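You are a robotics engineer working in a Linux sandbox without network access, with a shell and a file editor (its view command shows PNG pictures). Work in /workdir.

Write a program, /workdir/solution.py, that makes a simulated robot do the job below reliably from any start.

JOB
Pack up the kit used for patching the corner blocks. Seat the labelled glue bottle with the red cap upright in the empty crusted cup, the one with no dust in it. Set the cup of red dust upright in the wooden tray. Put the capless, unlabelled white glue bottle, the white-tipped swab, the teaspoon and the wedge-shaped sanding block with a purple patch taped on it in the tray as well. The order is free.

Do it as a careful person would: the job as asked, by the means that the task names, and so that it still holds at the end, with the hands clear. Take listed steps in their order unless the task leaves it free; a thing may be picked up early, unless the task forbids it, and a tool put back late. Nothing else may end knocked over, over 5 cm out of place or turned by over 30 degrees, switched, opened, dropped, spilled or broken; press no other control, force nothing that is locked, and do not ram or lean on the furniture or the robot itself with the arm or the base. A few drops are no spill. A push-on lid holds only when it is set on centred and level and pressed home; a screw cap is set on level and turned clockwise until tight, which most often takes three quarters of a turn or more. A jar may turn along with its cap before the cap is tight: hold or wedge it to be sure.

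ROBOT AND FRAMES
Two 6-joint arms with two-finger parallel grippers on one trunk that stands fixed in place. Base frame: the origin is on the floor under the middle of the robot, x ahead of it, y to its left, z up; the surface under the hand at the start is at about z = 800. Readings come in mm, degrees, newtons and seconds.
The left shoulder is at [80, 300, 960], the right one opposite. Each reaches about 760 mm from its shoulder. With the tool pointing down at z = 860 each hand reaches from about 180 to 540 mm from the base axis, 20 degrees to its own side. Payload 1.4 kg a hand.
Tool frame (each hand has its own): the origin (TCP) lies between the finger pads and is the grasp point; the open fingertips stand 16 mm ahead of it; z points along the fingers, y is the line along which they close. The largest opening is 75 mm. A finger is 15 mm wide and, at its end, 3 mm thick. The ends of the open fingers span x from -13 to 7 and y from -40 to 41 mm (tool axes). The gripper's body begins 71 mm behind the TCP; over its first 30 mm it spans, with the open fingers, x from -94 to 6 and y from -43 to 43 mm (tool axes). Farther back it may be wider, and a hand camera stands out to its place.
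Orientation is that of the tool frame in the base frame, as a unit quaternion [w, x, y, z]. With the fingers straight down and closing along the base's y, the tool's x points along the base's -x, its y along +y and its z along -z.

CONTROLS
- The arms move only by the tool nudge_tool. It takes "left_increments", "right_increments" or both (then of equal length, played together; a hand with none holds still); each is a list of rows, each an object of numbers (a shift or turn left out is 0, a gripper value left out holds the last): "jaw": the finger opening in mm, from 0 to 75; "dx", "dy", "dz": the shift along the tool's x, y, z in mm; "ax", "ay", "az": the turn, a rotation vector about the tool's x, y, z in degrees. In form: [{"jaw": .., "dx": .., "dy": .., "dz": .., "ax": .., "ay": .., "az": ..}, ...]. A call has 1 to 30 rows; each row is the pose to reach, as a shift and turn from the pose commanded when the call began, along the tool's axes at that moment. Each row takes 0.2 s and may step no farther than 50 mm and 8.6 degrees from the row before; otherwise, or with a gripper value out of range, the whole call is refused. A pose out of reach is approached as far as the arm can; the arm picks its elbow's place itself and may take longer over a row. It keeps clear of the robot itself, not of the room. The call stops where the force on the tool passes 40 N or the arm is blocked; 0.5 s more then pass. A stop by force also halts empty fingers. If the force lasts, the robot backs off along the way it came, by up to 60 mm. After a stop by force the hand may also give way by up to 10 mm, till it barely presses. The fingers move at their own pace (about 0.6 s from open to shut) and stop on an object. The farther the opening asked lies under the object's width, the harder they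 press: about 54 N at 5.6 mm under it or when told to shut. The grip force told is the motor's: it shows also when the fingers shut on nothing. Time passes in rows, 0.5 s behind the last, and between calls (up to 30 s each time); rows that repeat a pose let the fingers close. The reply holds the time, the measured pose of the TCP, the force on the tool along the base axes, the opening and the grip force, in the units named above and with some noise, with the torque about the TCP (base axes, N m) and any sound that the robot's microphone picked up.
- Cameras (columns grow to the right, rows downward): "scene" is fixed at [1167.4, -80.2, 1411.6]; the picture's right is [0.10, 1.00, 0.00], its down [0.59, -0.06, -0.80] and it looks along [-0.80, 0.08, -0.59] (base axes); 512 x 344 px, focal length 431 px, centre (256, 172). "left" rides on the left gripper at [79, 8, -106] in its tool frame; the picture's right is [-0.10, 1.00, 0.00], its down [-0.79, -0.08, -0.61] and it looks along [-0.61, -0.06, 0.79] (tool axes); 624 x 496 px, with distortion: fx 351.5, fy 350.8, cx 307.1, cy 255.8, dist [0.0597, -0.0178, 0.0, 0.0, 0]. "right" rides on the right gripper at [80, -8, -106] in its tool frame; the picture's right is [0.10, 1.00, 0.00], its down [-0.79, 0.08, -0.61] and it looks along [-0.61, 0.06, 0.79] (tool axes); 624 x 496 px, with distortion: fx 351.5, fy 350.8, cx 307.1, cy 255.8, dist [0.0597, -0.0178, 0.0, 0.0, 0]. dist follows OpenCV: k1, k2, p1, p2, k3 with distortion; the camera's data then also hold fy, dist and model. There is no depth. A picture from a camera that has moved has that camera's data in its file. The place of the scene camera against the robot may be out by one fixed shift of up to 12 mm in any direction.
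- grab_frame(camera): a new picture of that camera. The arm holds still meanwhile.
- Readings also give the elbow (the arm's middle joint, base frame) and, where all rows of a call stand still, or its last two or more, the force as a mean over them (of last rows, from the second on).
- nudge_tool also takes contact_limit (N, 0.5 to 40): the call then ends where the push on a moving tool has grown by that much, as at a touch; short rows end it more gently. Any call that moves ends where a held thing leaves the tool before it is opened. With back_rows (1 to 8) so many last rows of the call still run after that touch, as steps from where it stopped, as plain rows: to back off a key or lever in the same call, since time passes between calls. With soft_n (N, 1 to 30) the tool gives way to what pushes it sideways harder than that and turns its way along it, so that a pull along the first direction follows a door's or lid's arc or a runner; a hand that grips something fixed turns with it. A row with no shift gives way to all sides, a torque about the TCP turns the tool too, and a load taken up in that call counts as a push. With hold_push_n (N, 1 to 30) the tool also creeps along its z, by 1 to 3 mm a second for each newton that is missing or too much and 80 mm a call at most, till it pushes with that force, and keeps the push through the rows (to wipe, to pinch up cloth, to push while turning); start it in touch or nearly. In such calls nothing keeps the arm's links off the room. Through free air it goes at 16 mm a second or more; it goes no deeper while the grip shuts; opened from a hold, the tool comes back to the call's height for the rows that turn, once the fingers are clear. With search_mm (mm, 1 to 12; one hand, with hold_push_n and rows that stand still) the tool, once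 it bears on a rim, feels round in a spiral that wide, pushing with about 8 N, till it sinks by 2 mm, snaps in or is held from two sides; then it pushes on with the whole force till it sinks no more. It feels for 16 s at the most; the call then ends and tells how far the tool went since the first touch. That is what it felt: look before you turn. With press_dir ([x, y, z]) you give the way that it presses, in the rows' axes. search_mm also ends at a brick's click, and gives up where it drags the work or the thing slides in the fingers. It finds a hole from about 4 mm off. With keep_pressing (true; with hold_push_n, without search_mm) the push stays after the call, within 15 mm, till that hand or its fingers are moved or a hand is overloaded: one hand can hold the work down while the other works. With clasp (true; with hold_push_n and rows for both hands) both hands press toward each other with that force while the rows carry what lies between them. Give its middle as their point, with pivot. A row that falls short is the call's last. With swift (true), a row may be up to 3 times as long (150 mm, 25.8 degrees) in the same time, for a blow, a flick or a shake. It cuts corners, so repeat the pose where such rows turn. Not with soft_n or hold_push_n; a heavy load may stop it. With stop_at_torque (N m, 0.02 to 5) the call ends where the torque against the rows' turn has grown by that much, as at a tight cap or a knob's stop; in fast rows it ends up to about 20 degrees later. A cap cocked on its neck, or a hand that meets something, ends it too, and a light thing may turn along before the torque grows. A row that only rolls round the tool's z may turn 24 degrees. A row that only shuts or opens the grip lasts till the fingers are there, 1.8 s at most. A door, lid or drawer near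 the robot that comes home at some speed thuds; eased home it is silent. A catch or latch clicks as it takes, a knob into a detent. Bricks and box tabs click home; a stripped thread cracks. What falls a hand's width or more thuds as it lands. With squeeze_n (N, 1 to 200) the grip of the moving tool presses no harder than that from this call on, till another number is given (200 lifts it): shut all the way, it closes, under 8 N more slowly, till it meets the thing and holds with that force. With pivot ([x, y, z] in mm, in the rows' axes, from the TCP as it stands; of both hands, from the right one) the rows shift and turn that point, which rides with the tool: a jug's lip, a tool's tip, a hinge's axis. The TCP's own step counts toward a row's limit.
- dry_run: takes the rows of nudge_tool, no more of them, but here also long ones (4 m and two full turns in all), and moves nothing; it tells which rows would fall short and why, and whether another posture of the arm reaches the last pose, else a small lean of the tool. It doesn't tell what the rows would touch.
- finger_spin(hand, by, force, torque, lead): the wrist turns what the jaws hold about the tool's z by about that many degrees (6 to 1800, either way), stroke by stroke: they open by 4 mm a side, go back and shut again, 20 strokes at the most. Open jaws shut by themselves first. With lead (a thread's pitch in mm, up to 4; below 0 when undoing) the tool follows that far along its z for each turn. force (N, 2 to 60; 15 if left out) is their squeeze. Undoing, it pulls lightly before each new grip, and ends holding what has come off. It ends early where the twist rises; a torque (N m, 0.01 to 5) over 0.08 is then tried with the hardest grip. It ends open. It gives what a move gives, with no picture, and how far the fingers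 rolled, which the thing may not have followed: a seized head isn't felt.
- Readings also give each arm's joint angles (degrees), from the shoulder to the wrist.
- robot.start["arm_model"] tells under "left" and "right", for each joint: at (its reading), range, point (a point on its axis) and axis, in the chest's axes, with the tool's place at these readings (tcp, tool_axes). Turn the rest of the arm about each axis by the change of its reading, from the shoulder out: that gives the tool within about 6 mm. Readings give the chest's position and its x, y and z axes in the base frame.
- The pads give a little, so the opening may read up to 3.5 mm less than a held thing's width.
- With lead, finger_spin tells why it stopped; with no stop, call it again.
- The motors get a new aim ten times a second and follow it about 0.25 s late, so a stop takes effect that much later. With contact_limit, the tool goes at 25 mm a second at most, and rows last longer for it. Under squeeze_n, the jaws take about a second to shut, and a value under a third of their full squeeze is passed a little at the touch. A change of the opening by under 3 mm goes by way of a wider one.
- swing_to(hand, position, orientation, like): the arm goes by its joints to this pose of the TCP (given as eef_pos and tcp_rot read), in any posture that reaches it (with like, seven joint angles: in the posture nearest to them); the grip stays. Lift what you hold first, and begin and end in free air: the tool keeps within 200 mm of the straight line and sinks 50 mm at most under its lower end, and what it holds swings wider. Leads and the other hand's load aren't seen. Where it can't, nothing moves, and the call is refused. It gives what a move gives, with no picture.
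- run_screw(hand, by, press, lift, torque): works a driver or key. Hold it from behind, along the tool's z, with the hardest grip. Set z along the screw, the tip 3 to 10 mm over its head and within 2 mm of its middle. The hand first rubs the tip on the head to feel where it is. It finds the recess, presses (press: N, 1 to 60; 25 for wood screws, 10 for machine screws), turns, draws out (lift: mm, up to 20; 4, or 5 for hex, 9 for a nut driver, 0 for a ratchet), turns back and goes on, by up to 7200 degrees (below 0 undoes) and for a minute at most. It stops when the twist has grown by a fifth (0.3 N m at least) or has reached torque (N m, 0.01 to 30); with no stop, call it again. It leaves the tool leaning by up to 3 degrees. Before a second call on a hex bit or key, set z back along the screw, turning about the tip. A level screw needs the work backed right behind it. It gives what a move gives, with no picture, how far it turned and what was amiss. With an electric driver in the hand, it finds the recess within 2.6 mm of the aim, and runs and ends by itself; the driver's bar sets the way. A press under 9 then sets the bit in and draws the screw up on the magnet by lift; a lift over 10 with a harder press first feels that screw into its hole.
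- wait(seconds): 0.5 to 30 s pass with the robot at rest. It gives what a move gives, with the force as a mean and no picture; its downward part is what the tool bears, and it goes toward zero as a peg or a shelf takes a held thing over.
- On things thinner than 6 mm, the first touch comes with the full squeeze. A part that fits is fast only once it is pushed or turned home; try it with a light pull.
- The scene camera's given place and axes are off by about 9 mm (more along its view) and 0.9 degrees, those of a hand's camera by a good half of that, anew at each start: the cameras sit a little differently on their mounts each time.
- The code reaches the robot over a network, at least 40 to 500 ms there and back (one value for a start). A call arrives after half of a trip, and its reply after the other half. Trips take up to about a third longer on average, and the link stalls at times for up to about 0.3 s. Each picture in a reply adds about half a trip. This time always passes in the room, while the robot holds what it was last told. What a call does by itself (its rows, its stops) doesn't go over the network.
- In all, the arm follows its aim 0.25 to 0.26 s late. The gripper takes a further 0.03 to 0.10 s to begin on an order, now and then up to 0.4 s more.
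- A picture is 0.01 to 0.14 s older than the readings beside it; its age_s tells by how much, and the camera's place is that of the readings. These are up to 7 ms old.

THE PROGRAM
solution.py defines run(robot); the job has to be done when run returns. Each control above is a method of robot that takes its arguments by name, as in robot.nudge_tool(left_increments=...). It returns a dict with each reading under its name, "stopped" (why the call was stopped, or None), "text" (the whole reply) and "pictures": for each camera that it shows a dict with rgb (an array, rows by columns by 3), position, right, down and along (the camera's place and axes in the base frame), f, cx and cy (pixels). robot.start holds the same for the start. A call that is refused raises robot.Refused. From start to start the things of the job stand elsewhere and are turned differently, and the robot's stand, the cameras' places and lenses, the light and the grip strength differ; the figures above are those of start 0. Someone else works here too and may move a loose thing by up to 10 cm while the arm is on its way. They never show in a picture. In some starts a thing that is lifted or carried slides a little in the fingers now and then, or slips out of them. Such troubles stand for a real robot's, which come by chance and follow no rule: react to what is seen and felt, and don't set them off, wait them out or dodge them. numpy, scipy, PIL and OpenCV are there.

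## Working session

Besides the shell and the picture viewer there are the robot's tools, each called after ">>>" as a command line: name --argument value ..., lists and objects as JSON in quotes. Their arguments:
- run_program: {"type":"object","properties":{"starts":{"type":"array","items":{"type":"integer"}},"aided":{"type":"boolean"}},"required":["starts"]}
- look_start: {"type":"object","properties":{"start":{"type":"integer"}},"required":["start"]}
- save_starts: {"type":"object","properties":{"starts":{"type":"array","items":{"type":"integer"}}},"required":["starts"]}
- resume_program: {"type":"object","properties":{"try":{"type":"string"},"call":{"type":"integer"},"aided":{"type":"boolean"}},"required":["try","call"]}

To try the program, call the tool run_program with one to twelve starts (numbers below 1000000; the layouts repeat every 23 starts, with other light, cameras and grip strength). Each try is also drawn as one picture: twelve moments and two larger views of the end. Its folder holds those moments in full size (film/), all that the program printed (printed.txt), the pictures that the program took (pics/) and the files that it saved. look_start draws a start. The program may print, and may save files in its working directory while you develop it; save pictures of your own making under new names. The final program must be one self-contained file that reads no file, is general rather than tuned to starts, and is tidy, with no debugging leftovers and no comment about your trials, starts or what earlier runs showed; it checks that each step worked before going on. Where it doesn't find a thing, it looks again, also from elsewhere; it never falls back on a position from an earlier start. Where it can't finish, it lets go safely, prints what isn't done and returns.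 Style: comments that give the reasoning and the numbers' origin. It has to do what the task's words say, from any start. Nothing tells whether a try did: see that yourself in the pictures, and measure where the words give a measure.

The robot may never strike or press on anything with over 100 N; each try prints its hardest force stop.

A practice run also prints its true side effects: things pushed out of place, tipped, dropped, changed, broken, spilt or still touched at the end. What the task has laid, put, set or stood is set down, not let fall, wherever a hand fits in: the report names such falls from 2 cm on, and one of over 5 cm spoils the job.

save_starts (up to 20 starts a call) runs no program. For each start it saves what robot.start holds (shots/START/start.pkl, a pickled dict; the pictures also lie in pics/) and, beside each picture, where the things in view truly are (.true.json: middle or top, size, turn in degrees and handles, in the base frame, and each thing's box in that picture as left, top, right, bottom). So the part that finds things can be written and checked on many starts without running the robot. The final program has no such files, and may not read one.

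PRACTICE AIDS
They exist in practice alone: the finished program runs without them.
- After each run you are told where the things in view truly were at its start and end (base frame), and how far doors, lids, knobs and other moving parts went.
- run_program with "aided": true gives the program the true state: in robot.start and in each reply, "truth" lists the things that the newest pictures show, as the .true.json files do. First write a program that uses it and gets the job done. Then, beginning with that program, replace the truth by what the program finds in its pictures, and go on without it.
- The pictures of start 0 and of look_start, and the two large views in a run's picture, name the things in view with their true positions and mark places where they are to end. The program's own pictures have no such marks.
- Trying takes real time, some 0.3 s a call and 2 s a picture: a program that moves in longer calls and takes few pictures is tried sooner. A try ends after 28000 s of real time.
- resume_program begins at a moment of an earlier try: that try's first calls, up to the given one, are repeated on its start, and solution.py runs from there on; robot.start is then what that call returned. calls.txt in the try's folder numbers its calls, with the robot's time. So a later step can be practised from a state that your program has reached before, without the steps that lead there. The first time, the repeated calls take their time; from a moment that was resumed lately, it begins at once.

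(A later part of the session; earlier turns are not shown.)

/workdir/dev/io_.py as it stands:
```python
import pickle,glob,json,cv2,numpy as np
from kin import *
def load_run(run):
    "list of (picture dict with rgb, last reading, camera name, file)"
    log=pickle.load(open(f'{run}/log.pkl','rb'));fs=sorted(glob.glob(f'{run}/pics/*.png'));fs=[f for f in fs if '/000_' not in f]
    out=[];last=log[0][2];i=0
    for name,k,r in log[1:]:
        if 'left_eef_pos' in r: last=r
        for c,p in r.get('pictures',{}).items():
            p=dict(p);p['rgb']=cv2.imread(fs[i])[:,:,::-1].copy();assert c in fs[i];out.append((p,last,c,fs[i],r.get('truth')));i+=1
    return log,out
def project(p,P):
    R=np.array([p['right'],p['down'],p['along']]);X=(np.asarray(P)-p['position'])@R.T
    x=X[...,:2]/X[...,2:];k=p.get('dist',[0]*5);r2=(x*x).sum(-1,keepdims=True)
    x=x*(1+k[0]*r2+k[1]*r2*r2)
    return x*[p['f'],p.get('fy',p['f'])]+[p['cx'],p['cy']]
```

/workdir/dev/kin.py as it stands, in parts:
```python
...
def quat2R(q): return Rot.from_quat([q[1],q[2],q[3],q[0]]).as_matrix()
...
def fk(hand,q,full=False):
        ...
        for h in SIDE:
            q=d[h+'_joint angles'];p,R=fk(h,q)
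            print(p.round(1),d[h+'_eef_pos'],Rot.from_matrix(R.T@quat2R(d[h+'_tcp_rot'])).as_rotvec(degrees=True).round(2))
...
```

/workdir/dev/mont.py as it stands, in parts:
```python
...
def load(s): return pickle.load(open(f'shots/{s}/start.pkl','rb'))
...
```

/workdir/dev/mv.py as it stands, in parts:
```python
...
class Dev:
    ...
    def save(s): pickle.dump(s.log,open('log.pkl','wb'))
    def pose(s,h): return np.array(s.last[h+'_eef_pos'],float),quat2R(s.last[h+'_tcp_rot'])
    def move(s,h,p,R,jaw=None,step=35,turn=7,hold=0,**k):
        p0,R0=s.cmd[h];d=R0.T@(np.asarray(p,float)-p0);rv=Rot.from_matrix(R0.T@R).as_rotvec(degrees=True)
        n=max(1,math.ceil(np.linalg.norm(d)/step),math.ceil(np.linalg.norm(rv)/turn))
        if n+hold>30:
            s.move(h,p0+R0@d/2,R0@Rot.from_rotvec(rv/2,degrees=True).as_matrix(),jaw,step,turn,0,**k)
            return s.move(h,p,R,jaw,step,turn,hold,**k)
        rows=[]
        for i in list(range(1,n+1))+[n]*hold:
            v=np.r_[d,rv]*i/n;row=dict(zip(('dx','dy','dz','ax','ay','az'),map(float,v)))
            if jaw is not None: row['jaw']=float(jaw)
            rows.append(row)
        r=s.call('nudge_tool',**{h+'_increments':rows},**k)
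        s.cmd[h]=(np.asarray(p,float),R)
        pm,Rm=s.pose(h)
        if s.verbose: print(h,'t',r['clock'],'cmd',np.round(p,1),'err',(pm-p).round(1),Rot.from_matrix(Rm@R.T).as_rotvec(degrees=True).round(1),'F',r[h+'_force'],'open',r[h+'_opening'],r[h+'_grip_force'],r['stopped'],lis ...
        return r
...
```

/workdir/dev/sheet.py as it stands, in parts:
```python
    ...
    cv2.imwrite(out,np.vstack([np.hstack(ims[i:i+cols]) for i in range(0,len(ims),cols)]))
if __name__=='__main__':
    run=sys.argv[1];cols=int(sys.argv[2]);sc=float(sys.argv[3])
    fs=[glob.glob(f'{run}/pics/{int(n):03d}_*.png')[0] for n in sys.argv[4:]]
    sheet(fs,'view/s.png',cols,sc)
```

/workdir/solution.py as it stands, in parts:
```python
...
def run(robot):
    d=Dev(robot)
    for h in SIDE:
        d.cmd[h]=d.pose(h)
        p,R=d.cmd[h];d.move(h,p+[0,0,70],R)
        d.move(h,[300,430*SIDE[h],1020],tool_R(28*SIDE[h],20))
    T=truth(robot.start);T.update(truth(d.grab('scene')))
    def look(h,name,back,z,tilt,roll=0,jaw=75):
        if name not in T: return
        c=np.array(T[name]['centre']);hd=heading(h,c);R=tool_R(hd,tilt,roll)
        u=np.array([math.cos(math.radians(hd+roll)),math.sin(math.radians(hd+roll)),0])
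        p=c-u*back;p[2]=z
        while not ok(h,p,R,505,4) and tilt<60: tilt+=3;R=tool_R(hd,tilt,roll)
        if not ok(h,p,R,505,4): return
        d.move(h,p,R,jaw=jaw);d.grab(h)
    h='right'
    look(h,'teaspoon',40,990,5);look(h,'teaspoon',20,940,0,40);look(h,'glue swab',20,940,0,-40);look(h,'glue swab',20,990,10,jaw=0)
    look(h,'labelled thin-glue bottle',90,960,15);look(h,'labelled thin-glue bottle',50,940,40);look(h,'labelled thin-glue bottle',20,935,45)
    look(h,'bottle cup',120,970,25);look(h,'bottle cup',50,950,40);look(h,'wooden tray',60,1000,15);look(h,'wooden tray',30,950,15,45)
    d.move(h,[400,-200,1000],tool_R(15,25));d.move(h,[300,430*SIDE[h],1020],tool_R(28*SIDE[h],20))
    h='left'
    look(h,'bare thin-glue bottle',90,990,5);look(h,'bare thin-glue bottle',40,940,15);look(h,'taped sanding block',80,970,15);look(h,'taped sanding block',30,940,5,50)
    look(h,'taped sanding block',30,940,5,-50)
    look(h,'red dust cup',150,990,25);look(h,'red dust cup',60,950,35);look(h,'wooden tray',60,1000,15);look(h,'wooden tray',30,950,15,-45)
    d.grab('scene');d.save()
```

```bash
cd /workdir; cat > dev/v.py <<'E'
import math, cv2, numpy as np
from scipy.spatial import ConvexHull
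from scipy.spatial.transform import Rotation
from scipy.ndimage import map_coordinates
BENCH=800.
def unit(v): return v/np.linalg.norm(v,axis=-1,keepdims=True)
def frame(position=(0,0,0),rotvec=(0,0,0)):
    T=np.eye(4);T[:3,:3]=Rotation.from_rotvec(rotvec,degrees=True).as_matrix();T[:3,3]=position;return T
def apply(T,P): return np.asarray(P)@T[:3,:3].T+T[:3,3]
inv=np.linalg.inv
class Part:
    def __init__(s,colour,points):
        s.colour=colour;s.points=np.array(points,float);h=ConvexHull(s.points)
        s.planes=np.unique(h.equations.round(5),axis=0)
        E=[]
        for i,(tri,nb) in enumerate(zip(h.simplices,h.neighbors)):
            for k in range(3):
                n1,n2=h.equations[i,:3],h.equations[nb[k],:3]
                if i<nb[k] and n1@n2<0.99999: E.append([s.points[tri[k-1]],s.points[tri[k-2]],n1,n2])
        s.edges=np.array(E)
    def edge_samples(s,eye,spacing):
        a,b,n1,n2=s.edges.transpose(1,0,2)
        f1,f2=((eye-a)*n1).sum(1)>0,((eye-a)*n2).sum(1)>0
        seen=(f1!=f2)|(f1&((n1*n2).sum(1)<0.75))
        a,b=a[seen],b[seen];L=np.linalg.norm(b-a,axis=1);end=np.cumsum(L)
        at=np.arange(spacing/2,end[-1],spacing);i=np.searchsorted(end,at);t=(b-a)[i]/L[i,None]
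        return b[i]-t*(end[i]-at)[:,None],t
    def hides(s,eye,P,margin=-0.4):
        d0=s.planes[:,:3]@eye+s.planes[:,3]-margin;d1=P@s.planes[:,:3].T+s.planes[:,3]-margin
        t=d0/np.where(abs(d0-d1)<1e-9,1e-9,d0-d1)
        return np.where(d1<d0,t,0).max(1).clip(0)<np.where(d1>=d0,t,1).min(1).clip(None,1)
def lathe(*rings,n=32):
    a=np.arange(n)*2*np.pi/n
    return np.vstack([np.c_[r*np.cos(a),r*np.sin(a),np.full(n,z)] for r,z in rings])
def along_x(P): return P[:,[2,0,1]]
def tray_walls(L=104.3,W=84.3,l=95.7,w=75.7,H=49.3):
    out=[]
    c=[(1,1),(-1,1),(-1,-1),(1,-1)]
    for i in range(4):
        out.append(Part('tray',[q for sx,sy in (c[i],c[i-1]) for q in ((sx*L,sy*W,1),(sx*L,sy*W,H),(sx*(l-.7),sy*(w-.7),8),(sx*l,sy*w,H))]))
    return out
SHAPES={
 'tray':tray_walls(),
 'empty cup':[Part('cup',lathe((33,0),(37.5,5),(40,61)))],
 'dust cup':[Part('cup',lathe((27,0),(31.5,5),(34,63)))],
 'capped bottle':[Part('bottle',lathe((13,0),(16,3),(16.2,50),(14.5,58),(10,68),(6,75),(5.5,81))),Part('cap',lathe((6,83),(6,107)))],
 'bare bottle':[Part('bottle',lathe((13,0),(16,3),(16.2,50),(14.5,58),(10,68),(6,75),(5.5,81))),Part('bottle',lathe((3,81),(1.3,104),n=12))],
 'block':[Part('block',[(sx*x,sy*15.3,z) for sx in(1,-1) for sy in (1,-1) for x,z in((42,0),(6.5,36))])],
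 'swab':[Part('stick',along_x(lathe((2.3,-86),(2.3,68),n=12))+[0,0,3.5]),Part('tip',along_x(lathe((2.5,65),(4.5,70),(4.8,76),(3.8,82),(1,86),n=12))+[0,0,4.5])],
 'spoon':[Part('steel',np.vstack([lathe((1,9),n=24)*[22,14.5,1],lathe((.6,2),n=24)*[22,14.5,1]])+[48,0,0]),Part('steel',[(x,s*w,z+t) for x,w,z in((22,2,12),(-66,5,0.5),(-70,3,0.5)) for s in(1,-1) for t in (0,1.5)])],
}
NAMES={'wooden tray':'tray','bottle cup':'empty cup','red dust cup':'dust cup','labelled thin-glue bottle':'capped bottle','bare thin-glue bottle':'bare bottle','taped sanding block':'block','glue swab':'swab','teaspoon':'spoon'}
def finger(side,opening):
    return [(x,side*(opening/2+y),z) for x,y,z in((7,0,16),(7,3,16),(-8,0,16),(-8,3,16),(8,0,-60),(10,28,-60),(-88,0,-50),(-88,0,-60),(-88,22,-60))]
def gripper(opening):
    return [Part('hand',finger(1,opening)),Part('hand',finger(-1,opening)),Part('hand',[(x,y,z) for x in(-94,8) for y in(-65,65) for z in(-58,-100)])]
class View:
    def __init__(s,p):
        s.rgb=p['rgb'];s.T=np.eye(4);s.T[:3]=np.c_[p['right'],p['down'],p['along'],p['position']]
        s.f=np.array([p['f'],p.get('fy',p['f'])]);s.c=np.array([p['cx'],p['cy']])-.5;s.k=p.get('dist',(0,0))[:2]
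        L=np.log(cv2.GaussianBlur(s.rgb.astype(np.float32),(0,0),0.8)+8)
        s.F=np.dstack([L.mean(2),L[...,0]-L[...,1],L[...,1]-L[...,2]])
        G=s.F*[1,3,3];G[...,1:]=cv2.GaussianBlur(G[...,1:],(0,0),0.9)
        gx,gy=cv2.Sobel(G,-1,1,0)/8,cv2.Sobel(G,-1,0,1)/8
        s.S=np.dstack([(gx*gx).sum(2),(gx*gy).sum(2),(gy*gy).sum(2)]).astype(np.float32)
    def pixels(s,X):
        x=X[...,:2]/np.maximum(X[...,2:],1);r2=np.minimum((x*x).sum(-1,keepdims=True),2.5)
        return x*(1+s.k[0]*r2+s.k[1]*r2*r2)*s.f+s.c
    def inside(s,uv,m=3): return (uv>m).all(-1)&(uv<np.array(s.rgb.shape[1::-1])-1-m).all(-1)
    def sample(s,im,uv):
        out=cv2.remap(im,np.ascontiguousarray(uv.reshape(-1,uv.shape[-2],2),np.float32),None,cv2.INTER_LINEAR,borderMode=cv2.BORDER_REPLICATE)
        return out.reshape(uv.shape[:-1]+im.shape[2:])
    def edge(s,uv,n):
        S=s.sample(s.S,uv);nx,ny=n[...,0],n[...,1]
        across=S[...,0]*nx*nx+2*S[...,1]*nx*ny+S[...,2]*ny*ny
        return (np.sqrt(abs(across))-np.sqrt(abs(S[...,0]+S[...,2]-across))).clip(0)
def visible_edges(view,Tc,things,blockers,px=4):
    "things: name -> pose; returns name -> (points, tangents) in the thing's frame"
    out={}
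    for name,T in things.items():
        eye=apply(inv(T),Tc[:3,3]);sp=max(1.5,px*np.linalg.norm(eye)/view.f[0])*(2 if name=='tray' else 1)
        S=[p.edge_samples(eye,sp) for p in SHAPES[name]];P=np.vstack([a for a,b in S]);t=np.vstack([b for a,b in S])
        X=apply(inv(Tc)@T,P);keep=(X[:,2]>20)&view.inside(view.pixels(X));P,t=P[keep],t[keep]
        for parts,To,m in [(SHAPES[n],things[n],-0.4 if n==name else 1.5) for n in things]+blockers:
            M=inv(To)@T
            for part in parts:
                if len(P): k=~part.hides(apply(M,eye),apply(M,P),m);P,t=P[k],t[k]
        if len(P)>5: out[name]=(P,t)
    return out
E
cat > dev/camfit.py <<'E'
from v import *
import v
from io_ import load_run,quat2R
import pickle,json
def tool_of(last,h):
    T=np.eye(4);T[:3,:3]=quat2R(last[h+'_tcp_rot']);T[:3,3]=last[h+'_eef_pos'];return T
def true_things(tr):
    return {NAMES[t['name']]:frame((t['centre'][0],t['centre'][1],800),(0,0,t['yaw'])) for t in tr if t['name'] in NAMES and 'centre' in t and 'size' in t}
def normals(view,M,P,t):
    uv=view.pixels(apply(M,P));d=view.pixels(apply(M,P+t*.5))-uv;d/=np.linalg.norm(d,axis=1,keepdims=True)+1e-9
    return uv,d[:,::-1]*[1,-1]
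def fit_camera(view,things,tool=None,opening=75,T0=None,skip=('spoon',)):
    Tc=(view.T if T0 is None else T0).copy()
    def edges(Tc):
        bl=[(gripper(opening),Tc@inv(view.T)@tool,4)] if tool is not None else []
        E=visible_edges(view,Tc,things,bl);E={k:x for k,x in E.items() if k not in skip}
        if not E: return None,None,None
        return np.vstack([apply(things[n],P) for n,(P,t) in E.items()]),np.vstack([t@things[n][:3,:3].T for n,(P,t) in E.items()]),np.concatenate([[n]*len(P) for n,(P,t) in E.items()])
    P,t,who=edges(Tc)
    if P is None: return None
    if T0 is None:
        best=[]
        lim=6 if tool is not None else 2
        for rz in np.arange(-lim,lim+.1,1.5 if tool is not None else 1):
            M=frame(rotvec=(0,0,rz))@inv(Tc);uv,n=normals(view,M,P,t)
            g=np.arange(-lim,lim+.01,.35 if tool is not None else .15)
            W=np.array([(a,b,0) for a in g for b in g]);Rs=Rotation.from_rotvec(W,degrees=True).as_matrix()
            X=np.einsum('kij,nj->kni',Rs,apply(M,P));e=view.edge(view.pixels(X),n);sc=(e/(e+.02)).mean(1);i=sc.argmax()
            best.append((sc[i],frame(rotvec=W[i])@M))
        Tc=inv(max(best,key=lambda b:b[0])[1])
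    for W in (10,8,6,4,3,2.5,2,2) if tool is not None else (3,3,2,2,1.5):
        P,t,who=edges(Tc)
        if P is None: return None
        M=inv(Tc);uv,n=normals(view,M,P,t);o=np.arange(-W,W+.01,.25)
        tt=n[:,::-1]*[1,-1]
        e=sum(view.edge(uv[:,None]+o[None,:,None]*n[:,None]+k*tt[:,None],n[:,None]) for k in(-1.5,0,1.5))/3
        i=(e*np.exp(-.5*(o/W)**2)).argmax(1);ee=e[np.arange(len(e)),i];r=o[i];w=(ee/(ee+.02))**2*(i>0)*(i<len(o)-1)
        J=np.stack([((view.pixels(apply(inv(Tc@frame(d[:3],d[3:])),P))-uv)*n).sum(1)/.05 for d in np.eye(6)*.05],1)
        D=inv(view.T)@Tc;cur=np.r_[D[:3,3],Rotation.from_matrix(D[:3,:3]).as_rotvec(degrees=True)];Pr=np.diag(1/np.array([12,12,12,4,4,4.])**2)*3
        x=np.zeros(6)
        for it in range(4):
            ww=w/(1+((r-J@x)/(W/3))**2)
            H=J.T@(J*ww[:,None])+Pr;x=np.linalg.solve(H,J.T@(ww*r)-Pr@cur)
        Tc=Tc@frame(x[:3],x[3:])
    return dict(T=Tc,sd=np.sqrt(np.diag(np.linalg.inv(H))*3),q=(w*(abs(r)<1)).mean(),P=P,t=t,who=who,r=r,w=w,n=n)
def draw(view,Tc,things,bl=[],scale=1):
    im=cv2.resize(view.rgb[:,:,::-1].copy(),None,fx=scale,fy=scale,interpolation=cv2.INTER_CUBIC)
    for n,(P,t) in visible_edges(view,Tc,things,bl).items():
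        for u in (view.pixels(apply(inv(Tc)@things[n],P))+.5)*scale-.5: cv2.circle(im,(int(u[0]*16),int(u[1]*16)),12,(0,255,0),-1,cv2.LINE_AA,4)
    return im
if __name__=='__main__':
    import sys
    for run in sys.argv[1:]:
        log,pics=load_run(run);things={}
        for l in log[::-1]:
            if l[2].get('truth'): things.update(true_things(l[2]['truth']))
        res=[]
        for p,last,c,f,tr in pics:
            view=View(p);tool=tool_of(last,c) if c!='scene' else None
            r=fit_camera(view,things,tool,last.get(c+'_opening'))
            if r is None: continue
            r.update(f=f,cam=c,T0=view.T,tool=tool,q_=last.get(c+'_joint angles'),opening=last.get(c+'_opening'),p={k:x for k,x in p.items() if k!='rgb'});res.append(r)
        pickle.dump((things,res),open(run+'/fit.pkl','wb'))
E
cat > /tmp/a.py <<'E'
import sys; sys.path.insert(0,'dev')
from camfit import *
np.set_printoptions(suppress=True,linewidth=200)
for run in sys.argv[1:]:
  things,res=pickle.load(open(run+'/fit.pkl','rb'))
  for r in res:
    if r['tool'] is None: continue
    Tt=r['T']@inv(r['T0'])@r['tool'];D=inv(r['tool'])@Tt
    print(r['f'][-13:-4],np.array(r['q_'])[[0,1,3,4,5,6]].round(0),'tool dp',D[:3,3].round(0),'rot',Rotation.from_matrix(D[:3,:3]).as_rotvec(degrees=True).round(1),'sd',r['sd'][[2,3,4]].round(1),'q %.2f'%r['q'])
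E
cd dev; time python3 camfit.py ../runs/006_start21 ../runs/006_start3 ../runs/006_start14 ../runs/006_start11; cd ..; python3 /tmp/a.py runs/006_start21 runs/006_start3
```

```text
008_right [ 4. 14. 86. 75. 90.  0.] tool dp [-4. -2. -1.] rot [-1.4  0.1  4. ] sd [1.2 0.4 0.3] q 0.58
010_right [  6.  22.  86.  71.  90. -37.] tool dp [-1. -2. -2.] rot [-0.8 -0.3  4.1] sd [1.1 0.3 0.3] q 0.64
013_right [20. 32. 73. 75. 90. 38.] tool dp [  7.  -3. -10.] rot [-1.1 -0.4  3.9] sd [3.5 0.6 0.3] q 0.68
015_right [22. 24. 73. 74. 90.  0.] tool dp [-2. -2. -0.] rot [-1.1  0.   4.1] sd [0.4 0.2 0.1] q 0.52
017_right [ 2. 17. 89. 60. 90. -0.] tool dp [-0. -0. -1.] rot [-1.  -0.6  3.9] sd [1.5 0.4 0.3] q 0.52
020_right [  2.   5. 115.  20.  90.  -0.] tool dp [-2. -1. -1.] rot [-0.7 -0.2  3.6] sd [1.  0.2 0.2] q 0.43
022_right [  2.   8. 115.  12.  90.  -0.] tool dp [-0. -2. -4.] rot [-0.7  0.3  4. ] sd [1.7 0.5 0.3] q 0.43
024_right [23. 26. 76. 53. 90.  0.] tool dp [ 1.  1. -8.] rot [0.3 0.1 3.9] sd [1.1 0.3 0.2] q 0.41
026_right [22. 29. 80. 31. 90.  0.] tool dp [ 2. -0.  2.] rot [-1.6 -0.8  3.2] sd [0.6 0.4 0.2] q 0.42
029_right [41. 31. 60. 74. 90. -0.] tool dp [-3.  1.  1.] rot [-0.7  0.6  3.6] sd [0.4 0.2 0.1] q 0.44
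031_right [ 43.  36.  63.  65.  90. -43.] tool dp [5. 3. 2.] rot [ 0.2 -1.2  3.9] sd [0.4 0.2 0.2] q 0.41
/036_left [11.  3. 98. 74. 90.  0.] tool dp [-1. -4. -4.] rot [-0.4  0.6 -0.7] sd [0.9 0.3 0.2] q 0.47
/039_left [ 11.   6. 106.  53.  90.   0.] tool dp [-2. -4. -4.] rot [-0.5  1.3 -0.5] sd [0.4 0.2 0.1] q 0.49
/041_left [-3. 14. 91. 60. 90. -0.] tool dp [ 0. -7. -5.] rot [-0.6  0.8 -0.3] sd [0.6 0.3 0.1] q 0.48
/043_left [-4. 36. 66. 73. 90. 48.] tool dp [ 0. -5. -1.] rot [-0.5  0.8  0.7] sd [0.9 0.5 0.4] q 0.46
/046_left [ -2.  37.  65.  73.  90. -48.] tool dp [ 2. -4. -0.] rot [ 0.6 -0.2 -0.2] sd [0.7 0.3 0.3] q 0.52
/048_left [13.  6. 97. 52. 90. -0.] tool dp [-2. -3. -2.] rot [-0.2  1.5 -0.5] sd [0.5 0.2 0.1] q 0.46
/050_left [13. 17. 96. 32. 90.  0.] tool dp [ 2. -1.  1.] rot [ 1.2  0.5 -0.4] sd [0.8 0.3 0.2] q 0.36
/053_left [38. 23. 70. 71. 90. -0.] tool dp [-1. -3. -1.] rot [-0.1  1.1 -0.7] sd [0.3 0.2 0.2] q 0.45
/055_left [ 39.  29.  73.  62.  90. -43.] tool dp [ 4. -7.  2.] rot [-0.3 -0.4 -0.9] sd [0.9 0.2 0.2] q 0.43
008_right [-6. 40. 46. 82. 90.  0.] tool dp [-8.  1.  8.] rot [-0.5 -1.7 -1.3] sd [2.4 0.4 0.3] q 0.53
010_right [ -4.  50.  41.  83.  90. -38.] tool dp [-7. -7.  1.] rot [ 1.8 -2.5  1.1] sd [7.6 0.9 1.3] q 0.64
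013_right [15. 30. 76. 74. 90. 38.] tool dp [-9.  3.  8.] rot [-0.9  0.6 -1.5] sd [0.5 0.3 0.2] q 0.60
015_right [17. 22. 77. 73. 90.  0.] tool dp [-9.  1. 11.] rot [-0.9 -1.6 -1.7] sd [0.7 0.2 0.1] q 0.54
017_right [13. 46. 44. 72. 90. -0.] tool dp [-10.   1.   9.] rot [-1.1 -0.4 -1.8] sd [0.9 0.2 0.2] q 0.47
020_right [13. 32. 79. 29. 90.  0.] tool dp [-9.  1.  9.] rot [-1.4 -1.  -2.6] sd [0.6 0.2 0.1] q 0.44
022_right [13. 34. 78. 23. 90.  0.] tool dp [-9.  1.  7.] rot [-0.9 -0.8 -2.1] sd [1.  0.3 0.4] q 0.44
024_right [21. 39. 54. 61. 90. -0.] tool dp [-2.  2.  8.] rot [-0.  -3.4 -2. ] sd [0.6 0.2 0.1] q 0.41
026_right [21. 41. 61. 38. 90.  0.] tool dp [-8.  3.  4.] rot [ 0.3 -0.3 -1.4] sd [0.6 0.3 0.2] q 0.40
029_right [38. 38. 47. 75. 90. -0.] tool dp [-2.  6. -1.] rot [ 0.2 -1.1 -1.4] sd [0.4 0.2 0.2] q 0.35
031_right [ 39.  49.  41.  74.  90. -44.] tool dp [-6.  7. -2.] rot [ 2.2 -0.2 -1.2] sd [0.8 0.2 0.2] q 0.38
/036_left [-3.  6. 95. 73. 90.  0.] tool dp [-2. -1. -2.] rot [ 0.6  2.3 -0.8] sd [1.2 0.2 0.2] q 0.56
/039_left [ -3.   8. 103.  53.  90.   0.] tool dp [-2. -1. -0.] rot [ 0.7  2.4 -0.5] sd [1.1 0.3 0.2] q 0.53
/041_left [ 5. 27. 73. 65. 90.  0.] tool dp [-1.  2.  0.] rot [ 0.6  2.3 -0.7] sd [0.6 0.2 0.1] q 0.54
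/043_left [ 4. 48. 44. 79. 90. 48.] tool dp [-0. -1.  1.] rot [-1.7  1.9 -0.4] sd [0.4 0.2 0.2] q 0.49
/046_left [  6.  51.  41.  81.  90. -48.] tool dp [2. 1. 1.] rot [ 2.   1.6 -1.2] sd [0.6 0.3 0.2] q 0.53
/048_left [17. 29. 67. 60. 90. -1.] tool dp [5. 2. 3.] rot [-0.1  0.9 -0.7] sd [0.6 0.2 0.2] q 0.36
/050_left [17. 40. 61. 44. 90. -0.] tool dp [ 6.  6. 12.] rot [ 1.  -0.6  0.1] sd [0.6 0.2 0.2] q 0.39
/053_left [34. 36. 53. 76. 90. -0.] tool dp [1. 4. 4.] rot [-0.1  2.2 -0.7] sd [0.3 0.2 0.1] q 0.46
/055_left [ 35.  40.  55.  69.  90. -43.] tool dp [ 5. -0.  5.] rot [ 0.5  1.3 -0.6] sd [0.3 0.1 0.2] q 0.40
real	1m13.841s
user	1m14.430s
sys	0m1.475s
```

```bash
cd /workdir; cat > dev/ov.py <<'E'
import sys; sys.path.insert(0,'dev')
from camfit import *
def crops(run,L,out='view/s.png',N=400):
    things,res=pickle.load(open(run+'/fit.pkl','rb'));ims=[]
    for tag,name,half in L:
        r=[x for x in res if f'/{tag:03d}_' in x['f']][0];p=dict(r['p']);p['rgb']=cv2.imread(r['f'].replace('../',''))[:,:,::-1].copy();view=View(p)
        s=N/2/half;im=draw(view,r['T'],things,scale=s)
        c=view.pixels(apply(inv(r['T'])@things[name],[0,0,{'spoon':5,'swab':5,'block':18,'tray':25}.get(name,50 if 'bottle' in name else 32)]))*s
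        M=np.array([[-1,0,0],[0,-1,0.]]);M[:,2]=N/2+c.round()
        ims.append(cv2.warpAffine(im,M,(N,N)))
    cv2.imwrite(out,np.vstack([np.hstack(ims[i:i+4]) for i in range(0,len(ims),4)]))
if __name__=='__main__':
    crops('runs/006_start21',[(10,'spoon',100),(8,'spoon',80),(20,'capped bottle',110),(26,'empty cup',100),(29,'tray',230),(39,'bare bottle',110),(43,'block',80),(50,'dust cup',80)])
E
python3 dev/ov.py
```

```text
(no output)
```

View /workdir/view/s.png

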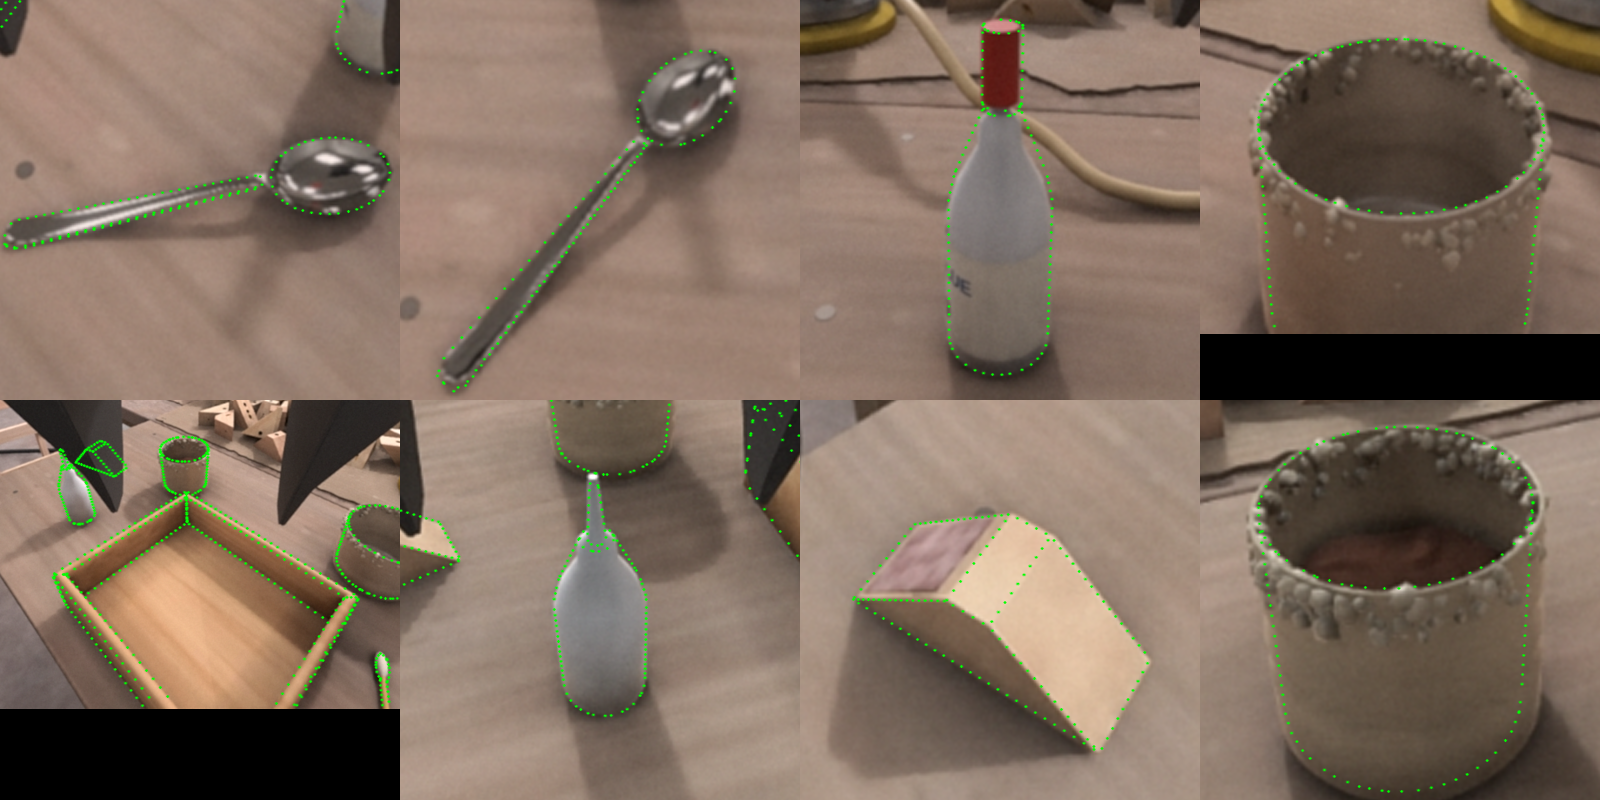

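```bash
cd /workdir; cat > dev/shapefit.py <<'E'
import sys; sys.path.insert(0,'dev')
from camfit import *
def cup(p): r0,r1,z1,r2,h,ri=p; return [Part('cup',lathe((r0,0),(r1,z1),(r2,h))),Part('in',lathe((ri,h-2),(ri,h+.05)))]
def body(p): r0,r1,z1,r2,r3,r4,zt=p[:7]; return Part('bottle',lathe((r0,0),(r1,3),(r1,z1),(r2,58),(r3,66),(r4,74)))
def neck(p): return Part('bottle',lathe((p[5],73),(p[5]-.5,p[6]),n=16))
B={
'dust cup':(cup,[30,34,5,35,63,33]),
'empty cup':(cup,[35,39,5,40,61,38.5]),
'capped bottle':(lambda p:[body(p),neck(p),Part('cap',lathe((p[7],p[8]),(p[7],p[9])))],[13,16.2,50,14.5,10.5,6.3,81,6,83,107]),
'bare bottle':(lambda p:[body(p),neck(p),Part('bottle',lathe((p[7],p[6]),(p[8],p[9]),n=12))],[13,16.2,50,14.5,10.5,6.3,81,3,1.3,104]),
'block':(lambda p:[Part('block',[(sx*x,sy*p[0],z) for sx in(1,-1) for sy in (1,-1) for x,z in((p[1],0),(p[2],p[3]))])],[15.3,42,6.5,36]),
'tray':(lambda p:tray_walls(*p),[104.3,84.3,95.7,75.7,49.3]),
'spoon':(lambda p:[Part('steel',np.vstack([lathe((1,p[0]),n=24)*[p[1],p[2],1],lathe((.6,2),n=24)*[p[1],p[2],1]])+[p[3],0,0]),Part('steel',[(x,s*w,z+t) for x,w,z in((25,p[4],p[5]),(-20,p[6],p[7]),(-64,p[8],p[9]),(-70,3,p[9])) for s in(1,-1) for t in (0,1)])],[9,22,14.5,48,2,12,3.3,7,5,1]),
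'swab':(lambda p:[Part('stick',along_x(lathe((p[0],-86),(p[0],68),n=12))+[0,0,3.5]),Part('tip',along_x(lathe((2.5,p[1]),(p[2]*.9,70),(p[2],76),(p[2]*.8,82),(1,86),n=12))+[0,0,4.5])],[2.3,65,4.8]),
}
data=[]
for s in (21,3,14,11):
    things,res=pickle.load(open(f'runs/006_start{s}/fit.pkl','rb'))
    for r in res:
        if r['tool'] is None or r['q']<.4: continue
        p=dict(r['p']);p['rgb']=cv2.imread(r['f'].replace('../',''))[:,:,::-1].copy();data.append((things,r,View(p)))
for name in sys.argv[1:] or B:
    mk,p=B[name];p=np.array(p,float);D=[]
    for things,r,view in data:
        X=apply(inv(r['T'])@things[name],[0,0,20]);uv=view.pixels(X)
        if 0<X[2] and np.linalg.norm(X)<330 and 130<uv[0]<500 and 50<uv[1]<270: D.append((things[name],r['T'].copy(),view))
    D=D[:14]
    def one(parts,T,Tc,view):
        eye=apply(inv(T),Tc[:3,3]);S=[q.edge_samples(eye,2.5 if name!='tray' else 6) for q in parts];P=np.vstack([a for a,b in S]);t=np.vstack([b for a,b in S])
        k=np.ones(len(P),bool)
        for q in parts: k&=~q.hides(eye,P)
        return normals(view,inv(Tc)@T,P[k],t[k])
    sh=np.array([(a,b) for a in np.arange(-3,3.1,.5) for b in np.arange(-3,3.1,.5)])
    def score(p):
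        parts=mk(p);tot=0
        for T,Tc,view in D:
            uv,n=one(parts,T,Tc,view);e=view.edge(uv[None]+sh[:,None],n[None]);tot+=(e/(e+.025)).mean(1).max()
        return tot/len(D)
    cur=score(p);s0=cur
    for step in (1,.5,.25):
        for i in range(len(p)):
            for d in (step,-step):
                for _ in range(4):
                    q=p.copy();q[i]+=d
                    try: s=score(q)
                    except Exception: break
                    if s>cur+3e-4: cur,p=s,q
                    else: break
    print(name,len(D),round(s0,3),round(cur,3),p.round(2).tolist(),flush=True)
E
time python3 dev/shapefit.py
```

```text
dust cup 3 0.514 0.548 [30.5, 33.5, 6.0, 33.0, 64.5, 32.75]
empty cup 9 0.554 0.618 [34.5, 39.0, 5.0, 40.5, 62.0, 40.5]
capped bottle 12 0.616 0.674 [13.0, 16.7, 48.25, 13.5, 8.5, 6.3, 84.25, 6.0, 84.0, 107.0]
bare bottle 8 0.635 0.654 [12.0, 16.45, 49.75, 13.5, 9.5, 6.3, 81.0, 2.5, 1.3, 103.5]
block 14 0.724 0.741 [15.3, 41.5, 7.25, 35.75]
tray 11 0.54 0.582 [104.05, 83.3, 97.7, 76.7, 48.3]
spoon 13 0.631 0.636 [9.75, 23.0, 14.0, 48.0, 2.0, 12.25, 3.3, 7.0, 5.0, 1.0]
swab 10 0.814 0.821 [2.05, 64.5, 4.55]
real	0m18.940s
user	0m17.582s
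sys	0m1.437s
```

```bash
cd /workdir; python3 - <<'E'
import re
s=open('dev/v.py').read()
a=s.index("SHAPES={");b=s.index("NAMES=")
s=s[:a]+'''BODY=[Part('bottle',lathe((12.5,0),(16.4,3),(16.4,49),(13.5,58),(9,66),(6.3,73))),Part('bottle',lathe((6.3,72),(5.8,81),n=16))]
SHAPES={
 'tray':tray_walls(104.2,84,96.5,76.3,49),
 'empty cup':[Part('cup',lathe((35,0),(39.3,5),(40.3,61.7))),Part('hollow',lathe((38.3,60),(38.3,61.8)))],
 'dust cup':[Part('cup',lathe((30,0),(33.8,5),(34.6,63.7))),Part('hollow',lathe((32.7,62),(32.7,63.8)))],
 'capped bottle':BODY+[Part('cap',lathe((6,83.5),(6,107)))],
 'bare bottle':BODY+[Part('bottle',lathe((2.6,81),(1.3,104),n=12))],
 'block':[Part('block',[(sx*x,sy*15.3,z) for sx in(1,-1) for sy in (1,-1) for x,z in((41.7,0),(7,35.8))])],
 'swab':[Part('stick',along_x(lathe((2.1,-86),(2.1,68),n=12))+[0,0,3.5]),Part('tip',along_x(lathe((2.5,64.5),(4.1,70),(4.6,76),(3.7,82),(1,86),n=12))+[0,0,4.5])],
 'spoon':[Part('steel',np.vstack([lathe((1,9.7),n=24)*[22.5,14.2,1],lathe((.6,2),n=24)*[22.5,14.2,1]])+[48,0,0]),Part('steel',[(x,s*w,z+t) for x,w,z in((25,2,12),(-64,5,1),(-70,3,1)) for s in(1,-1) for t in (0,1)])],
}
'''+s[b:]
open('dev/v.py','w').write(s)
s=open('dev/camfit.py').read()
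s=s.replace("skip=('spoon',)","skip=()").replace("return dict(T=Tc,","return dict(T=Tc,H=H/3,")
open('dev/camfit.py','w').write(s)
E
cd dev; (python3 camfit.py ../runs/006_start21 ../runs/006_start3 & python3 camfit.py ../runs/006_start14 ../runs/006_start11; wait); cd ..
cat > /tmp/b.py <<'E'
import sys; sys.path.insert(0,'dev')
from camfit import *
import kin
from scipy.optimize import least_squares
np.set_printoptions(suppress=True,linewidth=200)
def vec(D): return np.r_[D[:3,3],Rotation.from_matrix(D[:3,:3]).as_rotvec(degrees=True)]
def FK(h,q):
    p,R=kin.fk(h,q);T=np.eye(4);T[:3,:3]=R;T[:3,3]=p;return T
for s in (21,3,14,11):
  things,res=pickle.load(open(f'runs/006_start{s}/fit.pkl','rb'))
  for h in ('right','left'):
    rs=[r for r in res if r['cam']==h and r['q']>.36]
    def pred(x,r,mode):
        q=np.array(r['q_']);dq=np.insert(x[:6],2,0)*mode
        return FK(h,q+dq)@inv(FK(h,q))@r['tool']@frame(x[6:9],x[9:12])@inv(r['tool'])@r['T0']
    for mode in (0,1):
      def f(x):
        out=[]
        for r in rs:
            C=np.linalg.inv(r['H'])+np.diag([.7,.7,.7,.2,.2,.2])**2
            out.append(np.linalg.solve(np.linalg.cholesky(C),vec(inv(pred(x,r,mode))@r['T'])))
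        return np.r_[np.concatenate(out),x/([2]*6+[5]*3+[3]*3)]
      o=least_squares(f,np.zeros(12),loss='soft_l1');x=o.x
      E=np.array([vec(inv(pred(x,r,mode)@inv(r['T0'])@r['tool'])@r['T']@inv(r['T0'])@r['tool']) for r in rs])
      print(s,h,mode,len(rs),'cost %.0f'%o.cost,'dq',x[:6].round(1),'c',x[6:].round(1),'res',(np.median(abs(E),0)*1.5).round(1))
E
python3 /tmp/b.py
```

```text
21 right 0 11 cost 40 dq [0. 0. 0. 0. 0. 0.] c [ 0.1 -0.9 -1.  -0.9 -0.6  3.8] res [1.5 1.5 1.2 0.6 0.5 0.3]
21 right 1 11 cost 35 dq [-0.5  0.5 -0.2 -0.3 -0.5  1. ] c [ 1.2  0.1 -3.6 -0.5 -0.5  2.4] res [1.7 2.3 1.2 0.7 0.5 0.2]
21 left 0 9 cost 28 dq [0. 0. 0. 0. 0. 0.] c [ 1.7 -4.9 -2.3 -0.4  0.3 -0.4] res [0.6 1.3 1.6 0.4 0.5 0.1]
21 left 1 9 cost 21 dq [-0.2  1.2 -1.2  0.8 -0.4  0.3] c [ 2.5 -4.7 -5.  -0.7 -0.4  0.1] res [0.8 0.8 1.1 0.4 0.1 0.1]
3 right 0 11 cost 77 dq [0. 0. 0. 0. 0. 0.] c [-7.7  1.   7.6 -0.7 -1.2 -1.6] res [1.2 1.8 2.1 0.4 0.7 0.2]
3 right 1 11 cost 66 dq [-0.3 -0.3 -0.1 -0.6 -0.3 -0.4] c [-3.3  2.3  9.5 -0.4 -0.3 -1.4] res [0.6 1.5 2.  0.4 0.6 0.2]
3 left 0 8 cost 51 dq [0. 0. 0. 0. 0. 0.] c [ 1.   1.2  1.5  0.7  1.8 -0.6] res [2.  2.  2.7 0.5 0.4 0.1]
3 left 1 8 cost 25 dq [-0.8  1.7 -1.1  0.8 -1.   0.1] c [ 0.5 -0.6 -5.3 -0.4  0.6  0.2] res [1.4 1.3 1.5 0.6 0.1 0.1]
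14 right 0 11 cost 92 dq [0. 0. 0. 0. 0. 0.] c [ 3.3 -9.   3.4  0.1  2.3  1.4] res [2.6 1.1 2.5 0.2 0.8 0.1]
14 right 1 11 cost 39 dq [-0.8  2.2 -2.2  2.6 -0.3 -0. ] c [-3.2 -3.2 -3.6  0.1 -0.   0.7] res [2.3 1.1 1.7 0.2 0.5 0.2]
14 left 0 9 cost 146 dq [0. 0. 0. 0. 0. 0.] c [ -4.9  -9.7 -11.6  -1.2  -3.1  -0.4] res [3.2 4.  4.1 0.9 0.3 0.3]
14 left 1 9 cost 138 dq [ 0.3  0.1  1.6 -2.6  0.7  0.5] c [ -3.2  -8.8 -19.1  -0.6  -2.3  -0.1] res [2.6 4.4 3.8 0.9 0.4 0.4]
11 right 0 11 cost 93 dq [0. 0. 0. 0. 0. 0.] c [ 9.  -3.  -1.9 -0.4  2.8 -0.7] res [4.5 1.5 3.6 0.3 0.5 0.1]
11 right 1 11 cost 50 dq [-0.6  2.8 -3.2  2.7 -0.3 -0.3] c [ 7.5  1.1 -8.4 -0.3  0.8 -1. ] res [1.6 1.5 1.5 0.4 0.4 0.2]
11 left 0 9 cost 61 dq [0. 0. 0. 0. 0. 0.] c [-2.1 -2.6 -2.3 -1.7 -0.8  3.3] res [2.  1.5 2.1 1.  1.2 0.3]
11 left 1 9 cost 48 dq [ 0.6  0.4 -1.1  0.2  1.5 -0.5] c [ 1.3 -2.3 -0.5 -0.4 -0.5  2.3] res [1.5 1.6 2.9 0.8 0.3 0.2]
```

```bash
cd /workdir; cat > dev/fitshots.py <<'E'
import sys; sys.path.insert(0,'dev')
from camfit import *
import os
def shot_things(s):
    tr=[]
    for s2 in (s%23,s%23+23,s):
      for c in ('scene','left','right'):
        f=f'shots/{s2}/pics/000_{c}.true.json'
        if os.path.exists(f): tr+=json.load(open(f))['things']
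    T=true_things(tr)
    if 'empty cup' not in T: T['empty cup']=frame(T['tray'][:3,3]+[170,-100,0],(0,0,-90))
    return T
if __name__=='__main__':
  for s in range(int(sys.argv[1]),int(sys.argv[2])):
    d=pickle.load(open(f'shots/{s}/start.pkl','rb'));things=shot_things(s);res=[]
    for c,p in d['pictures'].items():
        view=View(p);tool=tool_of(d,c) if c!='scene' else None
        if c!='scene': continue
        r=fit_camera(view,things,tool,75)
        r.update(f=f'shots/{s}/pics/000_{c}.png',cam=c,T0=view.T,tool=tool,p={k:x for k,x in p.items() if k!='rgb'});res.append(r)
        D=inv(view.T)@r['T']
    pickle.dump((things,res),open(f'shots/{s}/fit.pkl','wb'))
E
(python3 dev/fitshots.py 0 20 & python3 dev/fitshots.py 20 40; wait)
cat > dev/colstat.py <<'E'
import sys; sys.path.insert(0,'dev')
from camfit import *
import glob,collections
np.set_printoptions(suppress=True,linewidth=200,precision=2)
rng=np.random.default_rng(0)
def surf(part,n):
    h=ConvexHull(part.points);tri=part.points[h.simplices];A=np.linalg.norm(np.cross(tri[:,1]-tri[:,0],tri[:,2]-tri[:,0]),axis=1)
    i=rng.choice(len(A),n,p=A/A.sum());w=rng.dirichlet([1,1,1],n);return (tri[i]*w[:,:,None]).sum(1),h.equations[i,:3]
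EX={'dust cup':('dust',np.c_[rng.uniform(-18,18,(200,2)),np.full(200,39)]),'block':('patch',np.array([(x,y,35.8-(abs(x)-7)*1.03+.1) for x in np.linspace(-37,-16,10) for y in np.linspace(-9,9,8)])),'tray':('floor',np.c_[rng.uniform(-90,90,300),rng.uniform(-70,70,300),np.full(300,8)])}
out=[]
for f in sorted(glob.glob('shots/*/fit.pkl'))+sorted(glob.glob('runs/006*/fit.pkl')):
    things,res=pickle.load(open(f,'rb'))
    for r in res:
        if r['q']<.36: continue
        p=dict(r['p']);p['rgb']=cv2.imread(r['f'].replace('../',''))[:,:,::-1].copy();view=View(p);Tc=r['T'];eye=Tc[:3,3]
        bl=[(gripper(r['opening']),Tc@inv(view.T)@r['tool'],6)] if r['tool'] is not None else []
        def colours(W,own):
            X=apply(inv(Tc),W);uv=view.pixels(X);k=(X[:,2]>30)&view.inside(uv)&(X[:,2]<(500 if bl else 3000))
            for n,T in things.items():
                for part in SHAPES[n]:
                    if n==own=='dust cup' and W[:,2].std()<.01: continue
                    k&=~part.hides(apply(inv(T),eye),apply(inv(T),W),-.4 if n==own else 2)
            for parts,T,m in bl:
                for part in parts: k&=~part.hides(apply(inv(T),eye),apply(inv(T),W),m)
            return view.sample(view.F,uv[k][None])[0] if k.sum()>8 else None
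        t=things['tray'][:3,3];B=colours(np.c_[rng.uniform(-90,200,3000)+t[0],rng.uniform(-450,300,3000)+t[1],np.full(3000,800)],None)
        if B is None: continue
        ref=np.median(B,0);rec={'bench':B-ref,'ref':ref,'cam':r['cam'],'f':r['f']}
        for n,T in things.items():
            e=apply(inv(T),eye)
            for part in SHAPES[n]:
                P,N=surf(part,300);k=(N*unit(e-P)).sum(1)>(.8 if n=='swab' else .35)
                if part.colour=='hollow' and n=='dust cup': continue
                c=colours(apply(T,P[k]),n) if k.sum()>8 else None
                if c is not None: rec[part.colour]=np.vstack([rec.get(part.colour,np.zeros((0,3))),c-ref])
            if n in EX:
                P=EX[n][1]
                if n=='dust cup':
                    Q=P+(e-P)*((64-39)/(e[2]-39));P=P[np.hypot(Q[:,0],Q[:,1])<27] if e[2]>70 else P[:0]
                c=colours(apply(T,P),n) if len(P)>8 else None
                if c is not None: rec[EX[n][0]]=c-ref
        out.append(rec)
pickle.dump(out,open('dev/col.pkl','wb'))
for cam in ('scene','hand'):
    R=[r for r in out if (r['cam']=='scene')==(cam=='scene')]
    print(cam,len(R),'ref',np.percentile([r['ref'] for r in R],[2,50,98],axis=0).T.round(2).tolist())
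    for c in ('bench','tray','floor','cup','hollow','dust','bottle','cap','block','patch','stick','tip','steel'):
        M=np.array([np.median(r[c],0) for r in R if c in r]);S=np.array([np.subtract(*np.percentile(r[c],[84,16],axis=0))/2 for r in R if c in r])
        print('  %-7s'%c,len(M),'med',np.median(M,0),'between',np.subtract(*np.percentile(M,[84,16],axis=0))/2,'within',np.median(S,0))
E
python3 dev/colstat.py
```

```text
scene 48 ref [[4.84, 5.03, 5.23], [0.1, 0.15, 0.22], [0.05, 0.11, 0.16]]
  bench   48 med [0. 0. 0.] between [0. 0. 0.] within [0.1  0.02 0.02]
  tray    48 med [-0.03  0.1   0.18] between [0.08 0.01 0.01] within [0.2  0.04 0.04]
  floor   48 med [0.04 0.1  0.18] between [0.02 0.   0.01] within [0.14 0.02 0.02]
  cup     48 med [-0.14 -0.03  0.02] between [0.13 0.01 0.01] within [0.3  0.04 0.03]
  hollow  48 med [-0.28 -0.04 -0.  ] between [0.15 0.01 0.01] within [0.31 0.02 0.02]
  dust    48 med [-0.49  0.21  0.05] between [0.07 0.01 0.01] within [0.15 0.01 0.01]
  bottle  48 med [ 0.31 -0.13 -0.11] between [0.06 0.01 0.01] within [0.16 0.03 0.02]
  cap     48 med [-0.31  0.6   0.  ] between [0.06 0.1  0.02] within [0.17 0.21 0.03]
  block   48 med [0.25 0.01 0.03] between [0.08 0.05 0.04] within [0.11 0.04 0.06]
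  patch   44 med [ 0.2   0.05 -0.09] between [0.19 0.03 0.04] within [0.05 0.02 0.01]
  stick   34 med [-0.01  0.04  0.16] between [0.06 0.01 0.03] within [0.04 0.01 0.01]
  tip     43 med [ 0.34 -0.11 -0.05] between [0.07 0.02 0.02] within [0.05 0.01 0.01]
  steel   48 med [-0.21 -0.08 -0.05] between [0.09 0.02 0.01] within [0.19 0.03 0.02]
hand 79 ref [[4.88, 5.06, 5.19], [0.11, 0.15, 0.2], [0.08, 0.11, 0.14]]
  bench   79 med [0. 0. 0.] between [0. 0. 0.] within [0.14 0.03 0.02]
  tray    67 med [-0.44  0.16  0.22] between [0.09 0.02 0.01] within [0.3  0.04 0.03]
  floor   55 med [0.02 0.09 0.17] between [0.1  0.01 0.01] within [0.2  0.02 0.02]
  cup     65 med [-0.51  0.02  0.07] between [0.07 0.02 0.01] within [0.21 0.04 0.03]
  hollow  41 med [-0.56 -0.02  0.03] between [0.11 0.02 0.02] within [0.12 0.01 0.01]
  dust    22 med [-0.85  0.2   0.06] between [0.08 0.02 0.02] within [0.07 0.02 0.01]
  bottle  52 med [-0.05 -0.12 -0.1 ] between [0.1  0.02 0.02] within [0.15 0.03 0.03]
  cap     27 med [-0.81  0.78  0.06] between [0.15 0.07 0.01] within [0.36 0.22 0.05]
  block   40 med [-0.01  0.04  0.05] between [0.16 0.03 0.07] within [0.27 0.04 0.05]
  patch   29 med [ 0.05  0.06 -0.08] between [0.18 0.02 0.01] within [0.06 0.02 0.01]
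  stick   27 med [0.1  0.06 0.27] between [0.22 0.02 0.03] within [0.06 0.01 0.02]
  tip     21 med [ 0.37 -0.11 -0.05] between [0.12 0.01 0.02] within [0.09 0.01 0.02]
  steel   24 med [-0.28 -0.08 -0.05] between [0.09 0.01 0.01] within [0.22 0.03 0.02]
```

```bash
cd /workdir; cat > /tmp/a.py <<'E'
import sys; sys.path.insert(0,'dev')
from camfit import *
out=pickle.load(open('dev/col.pkl','rb'))
def viz(f):
    r=[x for x in out if f in x['f']][0]
    rgb=cv2.imread(r['f'].replace('../',''))[:,:,::-1].copy()
    L=np.log(cv2.GaussianBlur(rgb.astype(np.float32),(0,0),0.8)+8);F=np.dstack([L.mean(2),L[...,0]-L[...,1],L[...,1]-L[...,2]])-r['ref']
    lab=np.dstack([60+F[...,0]*35,(F[...,1]-F[...,2])*450,(F[...,1]+F[...,2])*170]).astype(np.float32)
    im=(cv2.cvtColor(lab,cv2.COLOR_Lab2BGR)*255).astype(np.uint8)
    if im.shape[1]==624: im=cv2.resize(im[::-1,::-1],(512,407))[50:394]
    return im
ims=[viz(f) for f in ('shots/8/','shots/22/','shots/19/','shots/5/','shots/30/','shots/13/','start21/pics/048','start3/pics/024','start11/pics/041')]
cv2.imwrite('view/s.png',np.vstack([np.hstack(ims[i:i+3]) for i in (0,3,6)]))
E
python3 /tmp/a.py
```

```text
(no output)
```

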